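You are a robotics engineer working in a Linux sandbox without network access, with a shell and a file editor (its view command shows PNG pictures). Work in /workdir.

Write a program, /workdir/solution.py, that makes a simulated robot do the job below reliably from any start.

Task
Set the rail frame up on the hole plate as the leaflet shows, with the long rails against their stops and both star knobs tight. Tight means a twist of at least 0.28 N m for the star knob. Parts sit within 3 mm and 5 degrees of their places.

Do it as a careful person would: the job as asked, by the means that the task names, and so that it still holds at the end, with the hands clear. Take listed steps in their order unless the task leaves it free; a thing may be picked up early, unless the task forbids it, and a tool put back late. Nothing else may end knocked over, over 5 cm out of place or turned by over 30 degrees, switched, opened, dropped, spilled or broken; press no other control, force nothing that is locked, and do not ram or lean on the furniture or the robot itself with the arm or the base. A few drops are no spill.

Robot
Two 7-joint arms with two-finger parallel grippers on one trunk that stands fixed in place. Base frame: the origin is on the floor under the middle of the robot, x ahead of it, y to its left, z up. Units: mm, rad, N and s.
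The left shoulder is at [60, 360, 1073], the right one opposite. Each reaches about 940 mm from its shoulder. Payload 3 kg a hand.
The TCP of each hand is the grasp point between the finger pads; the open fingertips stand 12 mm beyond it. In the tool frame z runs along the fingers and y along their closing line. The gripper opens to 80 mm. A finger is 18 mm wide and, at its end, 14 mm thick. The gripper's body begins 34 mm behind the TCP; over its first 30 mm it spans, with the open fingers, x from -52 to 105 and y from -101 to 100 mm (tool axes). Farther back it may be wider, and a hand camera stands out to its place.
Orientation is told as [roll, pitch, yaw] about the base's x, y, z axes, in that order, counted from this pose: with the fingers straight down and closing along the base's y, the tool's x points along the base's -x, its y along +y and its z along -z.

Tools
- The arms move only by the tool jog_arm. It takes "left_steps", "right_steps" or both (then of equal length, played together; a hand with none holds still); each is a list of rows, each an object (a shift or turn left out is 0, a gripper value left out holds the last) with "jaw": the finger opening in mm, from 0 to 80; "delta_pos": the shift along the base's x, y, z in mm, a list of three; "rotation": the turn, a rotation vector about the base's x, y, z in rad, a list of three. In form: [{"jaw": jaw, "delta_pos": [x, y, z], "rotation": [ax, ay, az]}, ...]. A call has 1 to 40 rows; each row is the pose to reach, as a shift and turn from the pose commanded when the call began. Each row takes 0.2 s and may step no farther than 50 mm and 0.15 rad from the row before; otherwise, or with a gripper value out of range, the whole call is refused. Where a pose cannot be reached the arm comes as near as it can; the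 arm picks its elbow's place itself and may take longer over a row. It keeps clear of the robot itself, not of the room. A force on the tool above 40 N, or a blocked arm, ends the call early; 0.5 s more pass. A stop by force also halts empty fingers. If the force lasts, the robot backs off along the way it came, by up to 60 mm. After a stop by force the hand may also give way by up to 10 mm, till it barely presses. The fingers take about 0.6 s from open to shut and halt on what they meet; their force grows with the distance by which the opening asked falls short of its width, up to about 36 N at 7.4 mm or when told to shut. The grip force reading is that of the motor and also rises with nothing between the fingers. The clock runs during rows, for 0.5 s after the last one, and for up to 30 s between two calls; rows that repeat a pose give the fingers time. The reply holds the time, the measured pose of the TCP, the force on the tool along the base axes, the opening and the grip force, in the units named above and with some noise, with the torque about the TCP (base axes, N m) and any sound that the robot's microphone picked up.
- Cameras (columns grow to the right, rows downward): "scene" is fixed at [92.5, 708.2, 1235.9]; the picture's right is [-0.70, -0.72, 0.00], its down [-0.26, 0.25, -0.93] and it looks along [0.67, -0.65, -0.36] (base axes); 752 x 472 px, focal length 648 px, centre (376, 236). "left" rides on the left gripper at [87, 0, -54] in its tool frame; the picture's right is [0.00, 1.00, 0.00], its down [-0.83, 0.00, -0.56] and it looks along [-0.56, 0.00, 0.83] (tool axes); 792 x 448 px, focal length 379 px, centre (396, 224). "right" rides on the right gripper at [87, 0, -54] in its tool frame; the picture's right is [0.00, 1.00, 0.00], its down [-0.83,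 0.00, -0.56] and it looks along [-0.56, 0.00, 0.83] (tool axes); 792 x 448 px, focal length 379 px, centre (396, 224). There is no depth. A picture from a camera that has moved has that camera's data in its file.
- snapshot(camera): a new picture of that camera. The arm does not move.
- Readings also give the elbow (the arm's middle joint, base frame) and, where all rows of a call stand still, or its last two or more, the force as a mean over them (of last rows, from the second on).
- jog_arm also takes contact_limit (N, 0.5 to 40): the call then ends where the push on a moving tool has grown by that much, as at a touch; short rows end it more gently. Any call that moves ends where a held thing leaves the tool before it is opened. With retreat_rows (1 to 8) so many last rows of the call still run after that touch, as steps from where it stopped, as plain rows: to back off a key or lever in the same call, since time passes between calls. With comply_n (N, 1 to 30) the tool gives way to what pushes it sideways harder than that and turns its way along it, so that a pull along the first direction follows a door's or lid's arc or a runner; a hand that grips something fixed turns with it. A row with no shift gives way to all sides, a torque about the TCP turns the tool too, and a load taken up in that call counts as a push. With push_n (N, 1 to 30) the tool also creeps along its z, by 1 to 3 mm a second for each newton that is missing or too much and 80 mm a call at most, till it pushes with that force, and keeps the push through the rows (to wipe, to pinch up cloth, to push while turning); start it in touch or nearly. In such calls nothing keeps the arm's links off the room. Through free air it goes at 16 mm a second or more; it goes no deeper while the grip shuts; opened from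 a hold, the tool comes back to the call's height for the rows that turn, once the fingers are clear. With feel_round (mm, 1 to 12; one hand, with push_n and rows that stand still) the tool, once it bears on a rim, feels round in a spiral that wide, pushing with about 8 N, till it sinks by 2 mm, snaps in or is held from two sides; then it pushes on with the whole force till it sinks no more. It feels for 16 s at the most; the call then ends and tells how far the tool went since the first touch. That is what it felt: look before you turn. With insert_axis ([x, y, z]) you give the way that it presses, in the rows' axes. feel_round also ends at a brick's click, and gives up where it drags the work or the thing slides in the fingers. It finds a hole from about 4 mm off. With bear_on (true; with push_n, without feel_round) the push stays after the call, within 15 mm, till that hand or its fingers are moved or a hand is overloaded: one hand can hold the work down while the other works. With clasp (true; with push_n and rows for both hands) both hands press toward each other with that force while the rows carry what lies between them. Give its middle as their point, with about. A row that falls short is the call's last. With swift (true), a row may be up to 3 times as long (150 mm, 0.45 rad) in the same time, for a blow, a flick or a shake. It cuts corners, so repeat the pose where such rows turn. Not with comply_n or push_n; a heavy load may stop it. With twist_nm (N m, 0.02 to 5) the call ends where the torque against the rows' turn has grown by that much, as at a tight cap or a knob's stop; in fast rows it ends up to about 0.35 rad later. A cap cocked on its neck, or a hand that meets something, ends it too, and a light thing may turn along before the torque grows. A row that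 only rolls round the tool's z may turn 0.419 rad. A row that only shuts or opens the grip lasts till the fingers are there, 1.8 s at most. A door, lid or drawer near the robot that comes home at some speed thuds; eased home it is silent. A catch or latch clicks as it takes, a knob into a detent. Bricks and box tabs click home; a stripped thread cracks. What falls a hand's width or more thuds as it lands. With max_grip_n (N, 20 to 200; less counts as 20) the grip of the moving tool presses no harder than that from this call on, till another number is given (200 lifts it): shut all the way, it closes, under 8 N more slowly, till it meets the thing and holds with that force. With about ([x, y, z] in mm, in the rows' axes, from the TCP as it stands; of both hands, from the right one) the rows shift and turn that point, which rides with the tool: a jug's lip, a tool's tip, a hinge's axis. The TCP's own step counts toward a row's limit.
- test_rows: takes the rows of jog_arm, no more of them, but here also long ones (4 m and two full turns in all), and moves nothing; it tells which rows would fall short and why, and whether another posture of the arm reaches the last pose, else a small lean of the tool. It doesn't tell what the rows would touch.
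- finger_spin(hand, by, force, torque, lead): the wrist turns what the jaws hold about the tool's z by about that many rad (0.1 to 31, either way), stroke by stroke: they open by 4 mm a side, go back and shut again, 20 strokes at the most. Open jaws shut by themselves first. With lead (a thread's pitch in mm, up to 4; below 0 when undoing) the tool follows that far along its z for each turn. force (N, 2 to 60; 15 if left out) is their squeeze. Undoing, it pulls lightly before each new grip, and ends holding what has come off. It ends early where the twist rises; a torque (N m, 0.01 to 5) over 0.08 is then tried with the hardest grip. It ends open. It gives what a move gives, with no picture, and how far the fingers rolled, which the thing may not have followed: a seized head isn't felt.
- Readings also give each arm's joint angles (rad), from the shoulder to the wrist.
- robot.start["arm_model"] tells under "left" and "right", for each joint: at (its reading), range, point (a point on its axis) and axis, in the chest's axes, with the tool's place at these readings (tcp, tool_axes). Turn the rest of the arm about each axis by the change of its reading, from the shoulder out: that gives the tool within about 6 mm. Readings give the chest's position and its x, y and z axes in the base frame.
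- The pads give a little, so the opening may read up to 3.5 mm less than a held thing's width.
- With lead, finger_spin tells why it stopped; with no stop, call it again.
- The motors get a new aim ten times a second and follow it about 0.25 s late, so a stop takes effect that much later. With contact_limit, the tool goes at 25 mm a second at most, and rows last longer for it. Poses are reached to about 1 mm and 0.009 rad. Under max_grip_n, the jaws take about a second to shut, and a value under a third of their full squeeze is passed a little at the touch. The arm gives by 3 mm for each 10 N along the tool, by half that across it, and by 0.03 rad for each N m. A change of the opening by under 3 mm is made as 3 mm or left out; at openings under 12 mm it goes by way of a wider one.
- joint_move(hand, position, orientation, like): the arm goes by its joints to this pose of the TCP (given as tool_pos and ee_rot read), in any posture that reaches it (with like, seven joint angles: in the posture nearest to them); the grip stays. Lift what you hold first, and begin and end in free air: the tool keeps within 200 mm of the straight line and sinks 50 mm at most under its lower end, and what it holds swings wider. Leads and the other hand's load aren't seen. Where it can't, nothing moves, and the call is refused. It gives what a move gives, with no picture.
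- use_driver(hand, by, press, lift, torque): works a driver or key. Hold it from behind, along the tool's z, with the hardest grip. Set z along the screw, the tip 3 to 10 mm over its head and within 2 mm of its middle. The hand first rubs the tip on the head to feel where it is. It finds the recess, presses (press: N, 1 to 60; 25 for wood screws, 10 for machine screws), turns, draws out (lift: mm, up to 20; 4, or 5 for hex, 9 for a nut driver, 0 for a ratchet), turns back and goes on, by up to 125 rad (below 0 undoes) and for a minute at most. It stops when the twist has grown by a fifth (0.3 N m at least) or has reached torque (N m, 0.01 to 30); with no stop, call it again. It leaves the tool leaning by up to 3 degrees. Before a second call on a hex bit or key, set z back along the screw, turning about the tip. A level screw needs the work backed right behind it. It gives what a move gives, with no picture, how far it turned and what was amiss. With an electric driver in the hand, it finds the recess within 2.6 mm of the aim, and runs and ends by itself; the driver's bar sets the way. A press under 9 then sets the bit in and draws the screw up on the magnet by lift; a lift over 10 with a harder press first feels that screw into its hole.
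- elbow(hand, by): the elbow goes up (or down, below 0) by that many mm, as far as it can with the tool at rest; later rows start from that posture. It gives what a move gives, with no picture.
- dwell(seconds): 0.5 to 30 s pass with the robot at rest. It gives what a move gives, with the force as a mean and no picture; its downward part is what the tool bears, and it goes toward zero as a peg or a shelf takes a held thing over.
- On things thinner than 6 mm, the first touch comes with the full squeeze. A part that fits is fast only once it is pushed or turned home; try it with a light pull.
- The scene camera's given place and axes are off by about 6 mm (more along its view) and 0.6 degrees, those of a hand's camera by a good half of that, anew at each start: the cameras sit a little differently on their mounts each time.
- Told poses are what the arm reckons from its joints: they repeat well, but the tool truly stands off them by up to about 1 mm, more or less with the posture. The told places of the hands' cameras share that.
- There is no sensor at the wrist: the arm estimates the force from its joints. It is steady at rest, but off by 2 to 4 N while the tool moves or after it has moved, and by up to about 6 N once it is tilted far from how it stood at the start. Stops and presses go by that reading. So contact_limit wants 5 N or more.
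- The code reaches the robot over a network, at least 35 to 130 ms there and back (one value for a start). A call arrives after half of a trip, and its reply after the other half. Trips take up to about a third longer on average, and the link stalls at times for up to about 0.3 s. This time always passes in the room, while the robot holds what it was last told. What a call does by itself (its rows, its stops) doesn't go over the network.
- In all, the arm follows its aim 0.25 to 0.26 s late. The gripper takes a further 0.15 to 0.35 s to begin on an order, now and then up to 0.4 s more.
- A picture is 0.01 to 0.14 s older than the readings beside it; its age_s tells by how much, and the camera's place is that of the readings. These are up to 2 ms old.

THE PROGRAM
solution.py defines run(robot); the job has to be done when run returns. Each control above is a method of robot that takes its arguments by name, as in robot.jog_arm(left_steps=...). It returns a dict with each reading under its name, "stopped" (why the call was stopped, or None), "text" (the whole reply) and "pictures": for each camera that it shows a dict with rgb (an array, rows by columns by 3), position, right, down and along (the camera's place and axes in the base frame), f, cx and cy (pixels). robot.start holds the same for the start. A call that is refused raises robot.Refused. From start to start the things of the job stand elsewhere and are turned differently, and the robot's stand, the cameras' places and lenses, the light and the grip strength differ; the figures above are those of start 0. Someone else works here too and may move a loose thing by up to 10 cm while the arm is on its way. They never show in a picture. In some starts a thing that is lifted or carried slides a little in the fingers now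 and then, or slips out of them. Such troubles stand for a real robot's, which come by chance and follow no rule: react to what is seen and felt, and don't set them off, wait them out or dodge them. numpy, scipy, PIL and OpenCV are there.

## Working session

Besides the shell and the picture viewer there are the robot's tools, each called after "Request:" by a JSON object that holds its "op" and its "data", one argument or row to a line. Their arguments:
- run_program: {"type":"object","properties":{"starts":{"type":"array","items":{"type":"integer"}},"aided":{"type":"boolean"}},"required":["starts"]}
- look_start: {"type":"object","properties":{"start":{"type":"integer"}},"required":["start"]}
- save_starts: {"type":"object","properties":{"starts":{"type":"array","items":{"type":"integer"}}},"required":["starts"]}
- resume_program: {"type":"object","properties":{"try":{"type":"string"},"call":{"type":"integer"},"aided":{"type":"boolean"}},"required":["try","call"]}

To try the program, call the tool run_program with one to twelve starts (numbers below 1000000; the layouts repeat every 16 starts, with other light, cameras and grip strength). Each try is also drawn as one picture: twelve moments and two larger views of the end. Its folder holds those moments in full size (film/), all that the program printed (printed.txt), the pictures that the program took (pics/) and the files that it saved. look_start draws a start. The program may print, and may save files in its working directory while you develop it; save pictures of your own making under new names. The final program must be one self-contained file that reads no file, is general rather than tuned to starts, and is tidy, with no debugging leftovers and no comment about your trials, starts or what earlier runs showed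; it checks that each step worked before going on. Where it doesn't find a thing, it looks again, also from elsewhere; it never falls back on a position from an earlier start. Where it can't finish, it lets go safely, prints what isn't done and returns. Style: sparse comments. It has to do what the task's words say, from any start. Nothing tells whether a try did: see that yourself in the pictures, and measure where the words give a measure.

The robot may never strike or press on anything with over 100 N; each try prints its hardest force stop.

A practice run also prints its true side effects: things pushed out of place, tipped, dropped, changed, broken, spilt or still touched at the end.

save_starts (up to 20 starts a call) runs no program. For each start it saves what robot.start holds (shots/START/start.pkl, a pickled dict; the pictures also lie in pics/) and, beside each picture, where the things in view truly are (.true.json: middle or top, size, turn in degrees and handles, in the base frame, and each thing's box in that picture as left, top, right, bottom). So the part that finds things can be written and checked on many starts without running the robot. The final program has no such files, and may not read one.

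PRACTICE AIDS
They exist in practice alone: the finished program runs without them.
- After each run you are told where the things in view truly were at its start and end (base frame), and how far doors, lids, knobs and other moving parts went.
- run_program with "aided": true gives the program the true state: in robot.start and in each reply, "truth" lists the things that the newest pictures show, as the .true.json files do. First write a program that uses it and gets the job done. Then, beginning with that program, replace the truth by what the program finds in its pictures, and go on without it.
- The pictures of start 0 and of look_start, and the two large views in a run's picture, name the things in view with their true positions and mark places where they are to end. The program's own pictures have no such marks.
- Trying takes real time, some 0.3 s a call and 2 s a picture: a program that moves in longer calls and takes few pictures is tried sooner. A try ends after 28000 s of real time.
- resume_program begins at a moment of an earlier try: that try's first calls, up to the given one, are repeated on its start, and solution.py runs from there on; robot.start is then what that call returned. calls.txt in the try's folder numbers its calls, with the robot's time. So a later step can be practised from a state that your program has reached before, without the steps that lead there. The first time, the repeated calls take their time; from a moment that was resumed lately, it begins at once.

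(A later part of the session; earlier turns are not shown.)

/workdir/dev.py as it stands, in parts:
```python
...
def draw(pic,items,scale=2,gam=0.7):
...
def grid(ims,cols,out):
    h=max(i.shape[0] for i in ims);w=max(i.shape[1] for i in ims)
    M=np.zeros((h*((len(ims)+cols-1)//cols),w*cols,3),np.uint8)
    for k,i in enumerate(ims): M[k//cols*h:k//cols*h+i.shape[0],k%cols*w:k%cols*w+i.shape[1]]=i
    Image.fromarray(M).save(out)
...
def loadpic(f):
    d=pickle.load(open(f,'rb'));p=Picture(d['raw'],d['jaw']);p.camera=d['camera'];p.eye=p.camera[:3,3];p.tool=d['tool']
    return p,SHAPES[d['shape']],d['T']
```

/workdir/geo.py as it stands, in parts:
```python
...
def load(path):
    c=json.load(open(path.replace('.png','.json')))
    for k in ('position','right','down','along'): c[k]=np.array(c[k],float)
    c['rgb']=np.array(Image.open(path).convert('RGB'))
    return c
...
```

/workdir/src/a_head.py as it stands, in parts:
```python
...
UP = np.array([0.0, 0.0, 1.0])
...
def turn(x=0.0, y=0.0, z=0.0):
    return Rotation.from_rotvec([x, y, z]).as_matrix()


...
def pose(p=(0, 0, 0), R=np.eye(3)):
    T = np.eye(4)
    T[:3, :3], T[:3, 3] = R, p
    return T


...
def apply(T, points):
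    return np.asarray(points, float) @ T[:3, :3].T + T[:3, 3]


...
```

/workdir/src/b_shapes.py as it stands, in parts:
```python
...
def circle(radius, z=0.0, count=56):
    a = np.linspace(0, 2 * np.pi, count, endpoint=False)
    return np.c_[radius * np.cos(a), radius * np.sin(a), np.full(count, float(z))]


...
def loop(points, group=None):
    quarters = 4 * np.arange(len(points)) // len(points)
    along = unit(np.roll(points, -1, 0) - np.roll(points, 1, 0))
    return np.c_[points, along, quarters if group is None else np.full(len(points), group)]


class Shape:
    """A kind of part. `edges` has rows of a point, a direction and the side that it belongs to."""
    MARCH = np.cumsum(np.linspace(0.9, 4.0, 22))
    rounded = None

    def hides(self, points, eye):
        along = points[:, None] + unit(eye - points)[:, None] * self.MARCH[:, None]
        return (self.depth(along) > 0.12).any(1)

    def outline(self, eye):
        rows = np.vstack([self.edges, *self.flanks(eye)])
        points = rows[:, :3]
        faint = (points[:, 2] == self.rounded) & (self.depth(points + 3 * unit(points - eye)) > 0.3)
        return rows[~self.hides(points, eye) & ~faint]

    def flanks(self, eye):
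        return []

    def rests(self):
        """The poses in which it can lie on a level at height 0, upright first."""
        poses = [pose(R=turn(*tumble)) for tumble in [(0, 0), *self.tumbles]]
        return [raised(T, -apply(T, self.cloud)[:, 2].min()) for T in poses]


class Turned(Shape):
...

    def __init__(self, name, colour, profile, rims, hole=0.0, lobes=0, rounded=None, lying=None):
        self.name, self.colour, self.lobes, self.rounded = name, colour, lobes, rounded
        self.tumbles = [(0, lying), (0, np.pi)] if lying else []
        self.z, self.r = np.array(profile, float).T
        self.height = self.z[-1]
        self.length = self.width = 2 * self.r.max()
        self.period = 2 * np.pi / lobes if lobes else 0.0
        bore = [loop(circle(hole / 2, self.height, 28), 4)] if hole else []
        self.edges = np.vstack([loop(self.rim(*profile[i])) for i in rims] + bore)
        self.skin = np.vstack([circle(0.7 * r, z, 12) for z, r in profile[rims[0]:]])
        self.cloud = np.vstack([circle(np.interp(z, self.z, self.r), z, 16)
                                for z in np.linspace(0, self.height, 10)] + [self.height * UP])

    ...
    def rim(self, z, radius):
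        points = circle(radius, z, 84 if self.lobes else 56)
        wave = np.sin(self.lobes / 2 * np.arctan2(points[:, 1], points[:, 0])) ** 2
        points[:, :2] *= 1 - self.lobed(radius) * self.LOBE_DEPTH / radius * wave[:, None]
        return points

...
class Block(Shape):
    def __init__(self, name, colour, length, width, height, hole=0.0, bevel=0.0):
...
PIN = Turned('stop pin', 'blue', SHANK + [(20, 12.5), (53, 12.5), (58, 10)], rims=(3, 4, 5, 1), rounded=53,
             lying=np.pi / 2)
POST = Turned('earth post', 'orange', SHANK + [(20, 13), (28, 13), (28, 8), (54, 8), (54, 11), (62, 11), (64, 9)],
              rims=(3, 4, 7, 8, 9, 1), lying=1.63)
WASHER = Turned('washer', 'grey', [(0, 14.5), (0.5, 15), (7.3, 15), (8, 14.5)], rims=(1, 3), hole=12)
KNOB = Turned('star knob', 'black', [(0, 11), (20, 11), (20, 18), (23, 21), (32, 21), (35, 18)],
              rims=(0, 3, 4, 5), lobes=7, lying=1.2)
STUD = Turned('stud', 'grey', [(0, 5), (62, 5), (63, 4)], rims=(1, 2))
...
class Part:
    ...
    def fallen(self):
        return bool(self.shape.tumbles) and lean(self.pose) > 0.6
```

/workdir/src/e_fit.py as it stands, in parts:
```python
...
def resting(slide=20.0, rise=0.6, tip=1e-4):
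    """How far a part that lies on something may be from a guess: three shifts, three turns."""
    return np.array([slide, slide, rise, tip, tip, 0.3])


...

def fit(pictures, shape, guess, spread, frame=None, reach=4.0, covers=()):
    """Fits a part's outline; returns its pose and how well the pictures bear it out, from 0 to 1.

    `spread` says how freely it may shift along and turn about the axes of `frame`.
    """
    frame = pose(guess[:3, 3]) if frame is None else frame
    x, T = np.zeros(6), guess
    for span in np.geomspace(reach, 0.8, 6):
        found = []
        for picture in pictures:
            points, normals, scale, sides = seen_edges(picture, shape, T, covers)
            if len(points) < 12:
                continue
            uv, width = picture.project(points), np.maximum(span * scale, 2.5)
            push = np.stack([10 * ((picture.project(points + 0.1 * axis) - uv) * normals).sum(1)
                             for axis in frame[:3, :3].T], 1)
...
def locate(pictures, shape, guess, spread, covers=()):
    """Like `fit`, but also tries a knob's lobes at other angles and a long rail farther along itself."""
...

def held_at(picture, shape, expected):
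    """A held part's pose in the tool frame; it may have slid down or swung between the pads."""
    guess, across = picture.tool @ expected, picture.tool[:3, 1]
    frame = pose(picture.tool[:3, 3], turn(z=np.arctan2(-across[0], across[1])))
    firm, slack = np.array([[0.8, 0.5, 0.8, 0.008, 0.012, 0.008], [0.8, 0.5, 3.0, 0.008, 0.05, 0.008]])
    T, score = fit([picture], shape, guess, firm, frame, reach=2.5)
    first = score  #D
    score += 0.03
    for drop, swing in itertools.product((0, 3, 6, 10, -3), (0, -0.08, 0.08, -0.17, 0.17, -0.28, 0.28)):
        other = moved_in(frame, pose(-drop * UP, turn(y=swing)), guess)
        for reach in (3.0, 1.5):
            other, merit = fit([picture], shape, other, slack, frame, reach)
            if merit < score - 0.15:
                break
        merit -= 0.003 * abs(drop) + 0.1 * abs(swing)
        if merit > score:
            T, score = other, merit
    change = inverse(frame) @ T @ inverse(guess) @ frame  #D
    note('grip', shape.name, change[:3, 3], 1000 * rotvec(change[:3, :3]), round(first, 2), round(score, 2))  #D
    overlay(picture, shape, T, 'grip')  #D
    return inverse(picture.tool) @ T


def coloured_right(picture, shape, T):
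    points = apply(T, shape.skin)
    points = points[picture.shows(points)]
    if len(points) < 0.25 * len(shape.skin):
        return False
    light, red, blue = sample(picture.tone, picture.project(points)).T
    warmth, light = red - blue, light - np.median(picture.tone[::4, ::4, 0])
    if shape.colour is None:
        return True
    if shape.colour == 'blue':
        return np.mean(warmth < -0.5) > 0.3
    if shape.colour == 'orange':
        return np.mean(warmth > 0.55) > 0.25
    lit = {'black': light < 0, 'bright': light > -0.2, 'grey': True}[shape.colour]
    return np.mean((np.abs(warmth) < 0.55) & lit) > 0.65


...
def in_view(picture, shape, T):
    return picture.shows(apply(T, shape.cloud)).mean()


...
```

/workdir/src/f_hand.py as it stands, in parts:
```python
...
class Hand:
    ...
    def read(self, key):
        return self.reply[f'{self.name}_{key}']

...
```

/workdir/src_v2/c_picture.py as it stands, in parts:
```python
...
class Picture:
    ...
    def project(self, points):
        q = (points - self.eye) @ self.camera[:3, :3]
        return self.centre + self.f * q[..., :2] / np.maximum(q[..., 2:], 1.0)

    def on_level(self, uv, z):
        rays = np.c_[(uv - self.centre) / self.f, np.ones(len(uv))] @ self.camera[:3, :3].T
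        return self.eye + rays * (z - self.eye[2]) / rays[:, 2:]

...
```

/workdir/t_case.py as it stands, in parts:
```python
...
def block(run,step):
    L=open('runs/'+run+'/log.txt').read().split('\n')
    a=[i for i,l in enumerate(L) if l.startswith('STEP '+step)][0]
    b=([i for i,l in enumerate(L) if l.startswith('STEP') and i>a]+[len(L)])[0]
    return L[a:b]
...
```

```bash
cd /workdir && sed -n '314,470p' runs/019_start212/log.txt | grep -v '^     o\|^plate offset\|TRUTH' | sed "s/TEXT .*//; s/  */ /g" | grep -v '^ $' | cut -c1-130 | awk 'NR<52 || NR>92'
```

```text
STEP right short rail 444
 446.2 r jog 3 [-11.33 75.35 135.07] F [0.0, 2.2, -0.2] jaw 50.8 0.1 
 449.9 r jog 15 [ 42.37 -246.8 41.67] F [-0.7, 0.9, 1.5] jaw 50.8 0.0 
refind short rail [ 63.36 -238.79 -28.28] [ 0.07 -0.42 -0.3 ] 0.83 True
 451.4 r jog 4 [ 43.71 -247.04 19.76] F [-1.0, 0.5, 1.3] jaw 50.8 0.1 
 453.2 r jog 6 {'contact_limit': 9.0} [ 43.21 -248.14 -0.34] F [-1.0, -0.6, 1.0] jaw 50.8 0.1 
 455.1 r jog 2 [ 43.21 -248.14 -0.24] F [-0.7, -0.3, 1.3] jaw 39.8 20.3 
 456.7 r jog 5 [ 43.01 -248.04 27.06] F [-0.7, 0.7, -2.0] jaw 39.8 19.6 
 458.4 r jog 5 [ 40.5 -238.74 134.66] F [0.0, -0.5, -0.9] jaw 39.8 20.0 
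DROP short rail [ 40.5 -238.74 134.66]
 460.2 r jog 2 [ 40.5 -238.84 134.56] F [0.0, -0.3, 0.1] jaw 47.7 0.1 
SETBACK DROP short rail
 465.9 r jog 7 [ 10.2 -238.87 190.16] F [-1.1, 0.3, 0.4] jaw 79.7 0.0 
refind clamp bar [ 54.16 -400.02 -18.25] [-0.2 -0.09 -0.14] 0.98 True
refind clamp bar [ 29.78 -449.31 -18.23] [-0.14 -0.03 -0.13] 0.97 True
 467.6 r jog 3 [ 45.38 -294.9 134.21] F [-0.7, -0.5, 0.6] jaw 79.7 0.0 
 469.6 r jog 5 [ 45.72 -173.12 135.8 ] F [-0.1, 0.6, 1.8] jaw 79.7 0.0 
examine short rail [ 75.95 -234. -28.12] -> [ 76.04 -234.18 -28.19] axis [-0. 0. 1.] 0.87 [np.True_, np.True_, np.True_] False
 473.0 r jog 10 [ 45.69 -241.81 42.04] F [-0.2, -0.4, 2.2] jaw 50.8 0.0 
refind short rail [ 76.09 -234.42 -28.33] [ 0.05 -0.25 -0.14] 0.74 True
 474.6 r jog 4 [ 45.06 -241.57 19.5 ] F [0.3, -0.1, 1.2] jaw 50.8 0.1 
 476.2 r jog 5 {'contact_limit': 9.0} [ 44.26 -242.27 -0.4 ] F [1.2, 1.0, 0.8] jaw 50.8 0.0 
 478.1 r jog 2 [ 44.36 -242.37 -0.2 ] F [-0.1, 1.3, 0.8] jaw 39.8 19.8 
 479.8 r jog 5 [ 44.46 -241.97 26.9 ] F [-0.7, 0.6, -0.9] jaw 39.8 19.5 
 482.8 r jog 12 [-32.3 -75.14 102.5 ] F [-1.1, -0.6, 1.7] jaw 39.8 20.1 
grip short rail [0.09 0.44 1.74] [ -1.93 -32.22 9.3 ] 0.76 0.83
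 484.6 r jog 2 [-32.77 -74.82 93.97] F [-1.7, -1.0, 2.0] jaw 39.8 20.5 
 486.6 r jog 7 {'contact_limit': 9.0} [-32.67 -74.62 82.67] F [-0.3, 0.7, 1.7] jaw 39.8 19.5 
 488.2 r jog 18 {'contact_limit': 9.0} [-32.67 -74.22 74.47] F [-0.8, -0.1, 1.9] jaw 39.8 19.9 stopped in row 5 (right hand): the 
 489.3 r jog 15 {'contact_limit': 9.0} [-32.87 -74.22 73.97] F [-2.1, -0.5, 0.5] jaw 39.8 20.1 stopped in row 3 (right hand): the 
 490.9 r jog 5 [-32.07 -74.82 101.17] F [-0.6, -0.4, -2.1] jaw 39.8 20.2 
grip short rail [0.06 0.04 0.2 ] [-1.07 2.69 -0.32] 0.84 0.87
 492.7 r jog 2 [-32.15 -73.85 93.94] F [-0.7, -0.2, -0.3] jaw 39.8 20.0 
 493.7 r jog 2 [-32.85 -75.05 93.44] F [-0.2, -0.2, 0.1] jaw 39.8 20.4 
 494.7 r jog 2 [-32.45 -74.05 93.14] F [0.0, -0.2, 0.0] jaw 39.8 20.2 
 496.5 r jog 6 {'contact_limit': 9.0} [-33.15 -74.25 83.34] F [-0.4, -0.4, 0.7] jaw 39.8 20.4 
 500.7 r jog 18 {'contact_limit': 9.0} [-32.85 -74.45 28.34] F [-0.3, -1.2, 4.4] jaw 39.8 19.9 
 502.6 r jog 2 [-32.95 -74.45 28.44] F [0.0, -0.5, 1.3] jaw 50.8 0.0 
 504.2 r jog 5 [-32.85 -74.95 67.94] F [-1.8, -1.9, -0.7] jaw 50.8 0.0 
sits short rail [-0.69 0.35 -0.65] -6 0.77
STATE 09 505.5
STEP far long rail 504
 506.9 r jog 3 [-32.32 -75.03 135.39] F [-1.4, -1.1, 0.8] jaw 50.8 0.0 
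 515.5 r jog 40 [-169.44 -162.65 134.49] F [0.4, 0.0, -0.6] jaw 50.8 0.1 
 517.1 r jog 5 [-169.04 -162.45 41.99] F [0.7, 0.3, 0.3] jaw 50.8 0.1 
refind long rail [-171.8 -162.56 -27.74] [-3.43 0.01 0.08] 0.79 True
 518.7 r jog 4 [-171.42 -162.86 19.8 ] F [0.1, -0.6, 1.2] jaw 50.8 0.1 
 520.3 r jog 5 {'contact_limit': 9.0} [-171.92 -162.66 0.6 ] F [-0.6, -0.6, 0.4] jaw 50.8 0.1 
 522.2 r jog 2 [-171.82 -162.46 0.6 ] F [0.0, 0.0, 0.3] jaw 40.0 19.6 
 523.8 r jog 5 [-172.52 -162.06 27.7 ] F [-1.3, -0.3, -4.2] jaw 40.0 19.9 
 527.2 r jog 14 [ 65.27 -153.84 77.9 ] F [-0.9, 0.0, -1.1] jaw 40.0 20.4 
 567.8 r jog 17 {'contact_limit': 9.0} [ 45.42 -158.17 50.19] F [-0.6, -0.9, 1.4] jaw 40.0 19.8 stopped in row 3 (right hand): the
 569.0 r jog 2 [ 45.42 -158.17 50.19] F [-0.1, -1.2, 1.3] jaw 50.9 0.0 
 570.6 r jog 5 [ 45.72 -157.87 91.79] F [0.4, 0.5, -0.1] jaw 50.9 0.0 
 574.8 r jog 18 [-309.88 -490.3 260.39] F [-0.9, -0.5, -1.1] jaw 50.9 0.1 
STATE 10 575.9
STEP near long rail 575
 584.8 l jog 40 [-187.34 207.09 44.84] F [0.3, -2.2, 1.2] jaw 50.9 0.1 
refind long rail [-188.63 216.93 -27.9 ] [-0.14 -0.02 0.11] 0.88 True
 586.4 l jog 4 [-187.57 207.29 22.67] F [1.6, -1.5, 0.5] jaw 50.9 0.0 
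 588.0 l jog 5 {'contact_limit': 9.0} [-187.17 206.59 3.47] F [1.3, -2.9, -0.5] jaw 50.9 0.1 
 589.4 l jog 2 [-187.17 206.69 3.57] F [1.1, -2.4, 0.1] jaw 40.0 19.8 
```

```bash
cd /workdir && cat runs/019_start212/printed.txt | cut -c1-200 | tail -12; grep -n 'did not get\|out of reach' runs/01[37]_*/log.txt | cut -c1-200 | head; python - <<'E'
import pickle
s=pickle.load(open('shots/4/start.pkl','rb'))
for h in ('left','right'):
    print(s[h+'_joint angles'])
    print([j['range'] for j in s['arm_model'][h]['joints']] if 'joints' in s['arm_model'][h] else s['arm_model'][h])
E
ls runs/019_start212/pics | sed -n '60,100p' | tr '\n' ' '
```

```text
Setback: the washer does not sit on its place.
Setback: the washer does not sit on its place.
Setback: the washer does not sit on its place.
Setback: the washer does not sit on its place.
right washer FAILED it failed six times
Setback: the star knob could not be taken.
Setback: the star knob could not be taken.
Setback: the star knob could not be taken.
Setback: the star knob could not be taken.
Setback: the star knob could not be taken.
Setback: the star knob could not be taken.
right star knob FAILED it failed six times
runs/013_start193/log.txt:274:     TEXT right hand out of reach, approached as far as the arm can: row 10 (row 10: the arm is stretched; short by 7.0 mm and 0.122 rad) | right joints allow a turn abou
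runs/013_start193/log.txt:276:     TEXT right hand out of reach, approached as far as the arm can: row 2 (row 2: the arm is stretched; short by 10.0 mm and 0.017 rad) | right joints allow a turn about
runs/013_start193/log.txt:278:     TEXT right hand out of reach, approached as far as the arm can: row 2 (row 2: the arm is stretched; short by 9.0 mm and 0.14 rad) | right joints allow a turn about t
runs/013_start193/log.txt:279:SETBACK the right hand did not get where it was sent
runs/013_start193/log.txt:282:     TEXT right hand out of reach, approached as far as the arm can: row 1 (row 1: the arm is stretched; short by 3.0 mm and 0.052 rad) | right joints allow a turn about 
runs/013_start193/log.txt:284:     TEXT right hand out of reach, approached as far as the arm can: row 2 (row 2: the arm is stretched; short by 9.0 mm and 0.14 rad) | right joints allow a turn about t
runs/013_start193/log.txt:285:SETBACK the right hand did not get where it was sent
runs/013_start193/log.txt:287:     TEXT right hand out of reach, approached as far as the arm can: row 2 (row 2: the arm is stretched; short by 9.0 mm and 0.14 rad) | right joints allow a turn about t
runs/013_start193/log.txt:289:     TEXT right hand out of reach, approached as far as the arm can: row 1 (row 1: the arm is stretched; short by 3.0 mm and 0.035 rad) | right joints allow a turn about 
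runs/013_start193/log.txt:290:SETBACK the right hand did not get where it was sent
[0.106, -0.08, 0.119, 2.087, 0.01, 1.133, 0.22]
{'at': [0.10681, -0.08063, 0.11868, 2.08811, 0.01065, 1.13342, 0.22009], 'range': [[-2.86234, 2.86234], [-1.72788, 1.72788], [-2.86234, 2.86234], [0.10472, 3.03687], [-2.86234, 2.86234], [-0.57596, 3.12414], [-3.64774, 2.07694]], 'point': [[60.0, 360.0, 0.0], [60.0, 360.0, 0.0], [34.7, 362.7, 315.0], [114.9, 344.3, 321.6], [488.2, 259.7, 233.7], [488.2, 259.7, 233.7], [574.1, 240.4, 126.7]], 'axis': [[0.0, 0.0, -1.0], [0.1067, 0.9943, 0.0], [0.08, -0.0086, -0.9968], [0.2232, 0.9747, 0.0095], [-0.884, 0.1983, 0.4234], [0.2188, 0.9758, -0.0001], [-0.0002, 0.0001, 1.0]], 'slides': [False, False, False, False, False, False, False], 'tcp': [574.1, 240.4, 26.7], 'tool_axes': [[-1.0, 0.0006, -0.0002], [0.0006, 1.0, -0.0001], [0.0002, -0.0001, -1.0]]}
[0.374, 0.021, 0.075, 2.166, -0.002, 0.955, 0.45]
{'at': [0.37315, 0.02164, 0.07575, 2.16595, -0.00209, 0.95382, 0.45047], 'range': [[-2.86234, 2.86234], [-1.72788, 1.72788], [-2.86234, 2.86234], [0.10472, 3.03687], [-2.86234, 2.86234], [-0.57596, 3.12414], [-3.64774, 2.07694]], 'point': [[60.0, -360.0, 0.0], [60.0, -360.0, 0.0], [66.3, -357.5, 315.9], [140.7, -321.7, 314.2], [465.8, -164.9, 159.4], [465.8, -164.9, 159.4], [545.0, -126.6, 52.4]], 'axis': [[0.0, 0.0, 1.0], [-0.3645, 0.9312, 0.0], [0.0201, 0.0079, 0.9998], [-0.4339, 0.901, 0.0016], [0.7346, 0.3548, -0.5783], [-0.435, 0.9004, -0.0001], [0.0003, 0.0, -1.0]], 'slides': [False, False, False, False, False, False, False], 'tcp': [545.1, -126.6, -47.6], 'tool_axes': [[-1.0, 0.0003, -0.0003], [0.0003, 1.0, 0.0], [0.0003, 0.0, -1.0]]}
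089_left.png 096_left.json 096_left.png 1001_left.json 1001_left.png 1004_left.json 1004_left.png 1006_left.json 1006_left.png 1008_left.json 1008_left.png 1010_left.json 1010_left.png 1013_left.json 1013_left.png 1016_left.json 1016_left.png 1018_left.json 1018_left.png 101_left.json 101_left.png 1020_left.json 1020_left.png 1023_left.json 1023_left.png 1025_left.json 1025_left.png 1027_left.json 1027_left.png 1029_left.json 1029_left.png 1032_left.json 1032_left.png 1034_left.json 1034_left.png 1036_left.json 1036_left.png 1038_left.json 1038_left.png 1041_left.json 1041_left.png 
```

```bash
cd /workdir && rm -rf src_v3 && cp -r src src_v3 && python - <<'E'
import re
def sub(f,a,b,n=1):
    s=open(f).read(); assert s.count(a)>=1,(f,a); open(f,'w').write(s.replace(a,b) if n==0 else s.replace(a,b,n))
f='src/b_shapes.py'
sub(f,'''    def __init__(self, name, colour, profile, rims, hole=0.0, lobes=0, rounded=None, lying=None):
        self.name, self.colour, self.lobes, self.rounded = name, colour, lobes, rounded
''','''    def __init__(self, name, colour, profile, rims, bores=(), lobes=0, rounded=None, lying=None, core=None):
        self.name, self.colour, self.lobes, self.rounded, self.core = name, colour, lobes, rounded, core
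''')
sub(f,'''        bore = [loop(circle(hole / 2, self.height, 28), 4)] if hole else []
        self.edges = np.vstack([loop(self.rim(*profile[i])) for i in rims] + bore)
''','''        self.edges = np.vstack([loop(self.rim(*profile[i])) for i in rims]
                               + [loop(circle(r, z, 28), 4) for z, r in bores])
''')
sub(f,'''    """A kind of part. `edges` has rows of a point, a direction and the side that it belongs to."""
    MARCH = np.cumsum(np.linspace(0.9, 4.0, 22))
    rounded = None
''','''    """A kind of part. `edges` has rows of a point, a direction and the side that it belongs to.

    `core` is the height of the middle of a strong colour that it shows however it has fallen.
    """
    MARCH = np.cumsum(np.linspace(0.9, 4.0, 22))
    rounded = core = None
''')
sub(f,"lying=np.pi / 2)","lying=np.pi / 2, core=39)")
sub(f,"lying=1.63)","lying=1.63, core=32)")
sub(f,"rims=(1, 3), hole=12)","rims=(1, 3), bores=[(8, 6)])")
sub(f,"rims=(0, 3, 4, 5), lobes=7, lying=1.2)","rims=(0, 3, 4, 5), bores=[(0, 5)], lobes=7, lying=1.2, core=5)")
f='src/e_fit.py'
sub(f,'''def held_at(''','''def colour_patches(picture, shape, known):
    """The middles, in pixels, of the patches that have the colour of a part's core and belong to no known part."""
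    warmth = picture.tone[..., 1] - picture.tone[..., 2]
    mask = ((warmth < -0.5 if shape is PIN else warmth > 0.6) * picture.unhidden).astype(np.uint8)
    for part in known:
        if part.shape.colour == ('blue' if shape is PIN else 'orange') and in_view(picture, part.shape, part.pose):
            corners = np.rint(picture.project(apply(part.pose, part.shape.cloud))).astype(np.int32)
            cv2.fillConvexPoly(mask, cv2.convexHull(corners), 0)
    for operation in (cv2.MORPH_CLOSE, cv2.MORPH_OPEN):
        mask = cv2.morphologyEx(mask, operation, np.ones((7, 7), np.uint8))
    *_, boxes, middles = cv2.connectedComponentsWithStats(mask)
    area = boxes[:, cv2.CC_STAT_AREA] * (picture.eye[2] / picture.f) ** 2
    return middles[(area > 90) & (area < 2500)]


def tumbled(pictures, shape, guess, known, covers):
    """A turned part's pose, whichever way it points, from the patch of colour that it shows near a guess."""
    patches = [colour_patches(picture, shape, known) for picture in pictures]
    if not all(map(len, patches)):
        return guess, 0.0
    offsets = np.linalg.norm(patches[0] - pictures[0].project(apply(guess, shape.core * UP)), axis=1)
    if offsets.min() > 70:
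        return guess, 0.0
    sight = np.vstack([pictures[0].on_level(patches[0][[offsets.argmin()]], z) for z in range(-22, 80, 2)])
    misses = sum(np.linalg.norm(picture.project(sight)[:, None] - middles, axis=2).min(1)
                 for picture, middles in zip(pictures, patches))
    core, free = pose(sight[misses.argmin()]), resting(6.0, 6.0, 0.2)
    guesses = [core @ pose(R=turn(z=2.4 * n) @ turn(y=np.arccos(z))) @ pose(-shape.core * UP)
               for n, z in enumerate(np.linspace(-1, 1, 170))]
    rough = sorted((fit(pictures[1:], shape, T, free, reach=6.0, rounds=3) for T in guesses), key=lambda f: -f[1])
    return max((locate(pictures, shape, T, free, covers) for T, _ in rough[:8]), key=lambda found: found[1])


def held_at(''')
sub(f,"def fit(pictures, shape, guess, spread, frame=None, reach=4.0, covers=()):","def fit(pictures, shape, guess, spread, frame=None, reach=4.0, covers=(), rounds=6):")
sub(f,"np.geomspace(reach, 0.8, 6)","np.geomspace(reach, 0.8, 6)[::6 // rounds]")
sub(f,"""    warmth, light = red - blue, light - np.median(picture.tone[::4, ::4, 0])
""","""    warmth, tones = red - blue, np.percentile(picture.tone[::4, ::4, 0], [50, 85])
""")
sub(f,"""    lit = {'black': light < 0, 'bright': light > -0.2, 'grey': True}[shape.colour]
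    return np.mean((np.abs(warmth) < 0.55) & lit) > 0.65
""","""    if shape.colour == 'black':
        return np.mean((light < tones[1] - 0.1) & (warmth > -0.55) | (warmth > 0.55)) > 0.65
    return np.mean((np.abs(warmth) < 0.55) & ((light > tones[0] - 0.2) | (shape.colour == 'grey'))) > 0.65
""")
E
cat > t_tumb.py <<'E'
from t_case import *
import os
cases=[('208','earth',(86,218,-4)),('210','earth',None),('212','earth',None),('214','earth',None),('215','earth',None),('218','earth',None),('223','earth',(73,222,-5)),('221','earth',None),('209','left star',(48,135,17)),('210','left star',(-26,372,0)),('219','right star',(-109,232,-11)),('221','right star',(154,247,-11))]
ims=[]
for run,step,at in cases:
    run='019_start'+run;B=block(run,step)
    fs=['runs/%s/%s.pkl'%(run,l.strip()) for l in B if l.strip().endswith(('examine_earth','examine_star'))]
    tri=[fs[i:i+3] for i in range(0,min(len(fs),45),3)]
    if at is None: t=tri[0]
    else: t=min(tri,key=lambda t:np.linalg.norm(pickle.load(open(t[1],'rb'))['tool'][:2,3]-np.array(at[:2])+[30,60]))
    P=[loadpic(f) for f in t];pics=[p[0] for p in P];shape=P[0][1]
    guess=P[0][2] if at is None else pose(np.array(at)-shape.core*UP)
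    t0=time.time();T,s=tumbled(pics,shape,guess,[],[])
    print(run[-3:],step,[len(colour_patches(p,shape,[])) for p in pics],apply(T,shape.height/2*UP),T[:3,2],round(s,2),'old',round(fit(pics,shape,P[0][2],resting(1,1,.01))[1],2),[bool(coloured_right(p,shape,T)) for p in pics],round(time.time()-t0,1),flush=True)
    for p in pics[1:]:
        im=draw(p,[(shape,T)],1.5);u=(p.project(apply(T,shape.height/2*UP))*1.5).astype(int);w,h=250,240
        x=int(np.clip(u[0]-w//2,0,im.shape[1]-w));y=int(np.clip(u[1]-h//2,0,im.shape[0]-h));ims.append(im[y:y+h,x:x+w].copy())
grid(ims,6,'tmp/s.png')
E
python t_tumb.py
```

```text
208 earth [4, 5, 1] [ 86.48 218.04  -4.56] [ 0.41 -0.7   0.59] 0.75 old 0.31 [True, True, True] 2.1
210 earth [4, 5, 1] [138.85 304.38 -15.47] [-0.04  1.   -0.07] 0.69 old 0.69 [True, True, True] 2.1
212 earth [2, 1, 2] [35.56 41.26 12.44] [ 0.99  0.13 -0.06] 0.65 old 0.65 [True, True, True] 2.1
214 earth [1, 2, 1] [ 63.29 254.88  10.89] [ 0.01  1.   -0.06] 0.62 old 0.62 [True, True, True] 2.1
215 earth [1, 3, 1] [  1.05 239.09 -14.45] [-0.97 -0.24 -0.06] 0.65 old 0.68 [True, True, True] 2.1
218 earth [3, 3, 2] [-35.99 245.55 -14.48] [ 0.94 -0.33 -0.07] 0.45 old 0.51 [True, True, True] 2.1
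223 earth [1, 5, 2] [ 73.21 222.31  -4.8 ] [0.66 0.51 0.55] 0.79 old 0.27 [True, True, True] 2.1
221 earth [2, 3, 1] [ 19.35 233.03 -14.81] [-1.    0.04 -0.09] 0.51 old 0.51 [True, True, True] 2.1
209 left star [3, 2, 3] [ 48.23 135.77  16.75] [ 0.01  0.   -1.  ] 0.68 old 0.52 [True, True, False] 2.6
210 left star [2, 1, 1] [-26.12 372.28  -3.33] [ 0.13 -0.77 -0.62] 0.71 old 0.41 [True, True, True] 2.5
219 right star [3, 2, 2] [-109.36  232.58  -10.58] [-0.01 -0.   -1.  ] 0.7 old 0.31 [True, True, True] 2.6
221 right star [1, 3, 1] [153.4  246.96 -10.36] [-0. -0. -1.] 0.62 old 0.33 [True, True, True] 2.6
```

View /workdir/tmp/s.png

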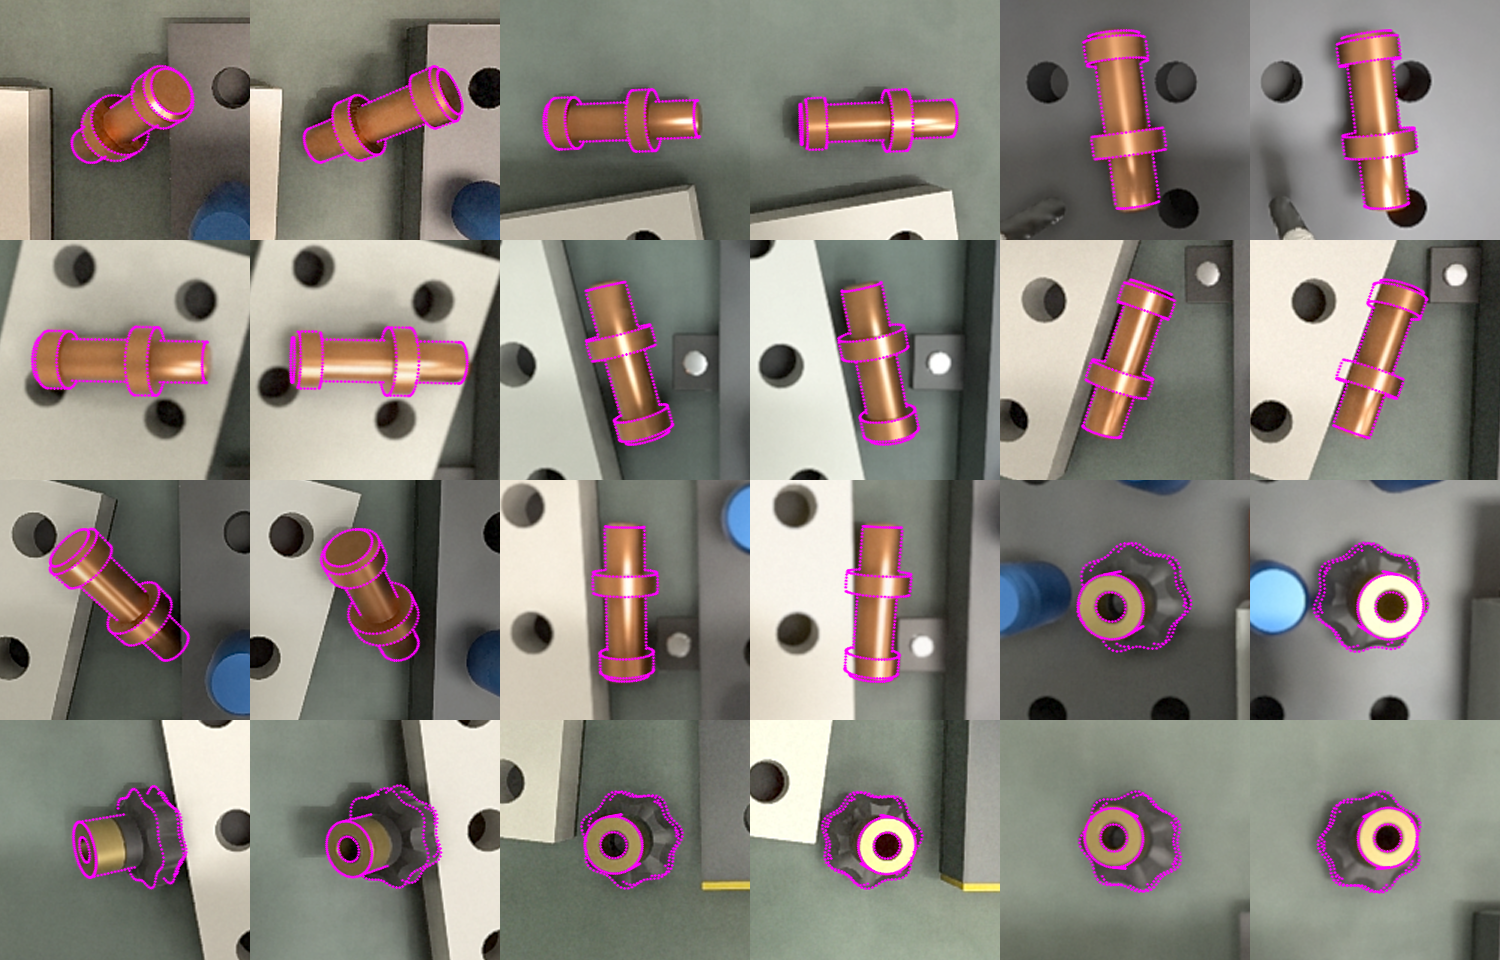

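```bash
cd /workdir && cat > t_patch.py <<'E'
from t_case import *
ims=[]
for run,step,k in [('208','earth',1),('210','earth',1),('218','earth',1),('223','earth',1),('221','right star',1),('219','right star',0)]:
    run='019_start'+run;B=block(run,step)
    fs=['runs/%s/%s.pkl'%(run,l.strip()) for l in B if l.strip().endswith(('examine_earth','examine_star'))]
    p,shape,T=loadpic(fs[k]);im=p.raw['rgb'].copy()
    for u in colour_patches(p,shape,[]): cv2.circle(im,(int(u[0]),int(u[1])),9,(255,0,255),2)
    ims.append(im)
grid(ims,2,'tmp/s.png')
E
python t_patch.py
```

```text
(no output)
```

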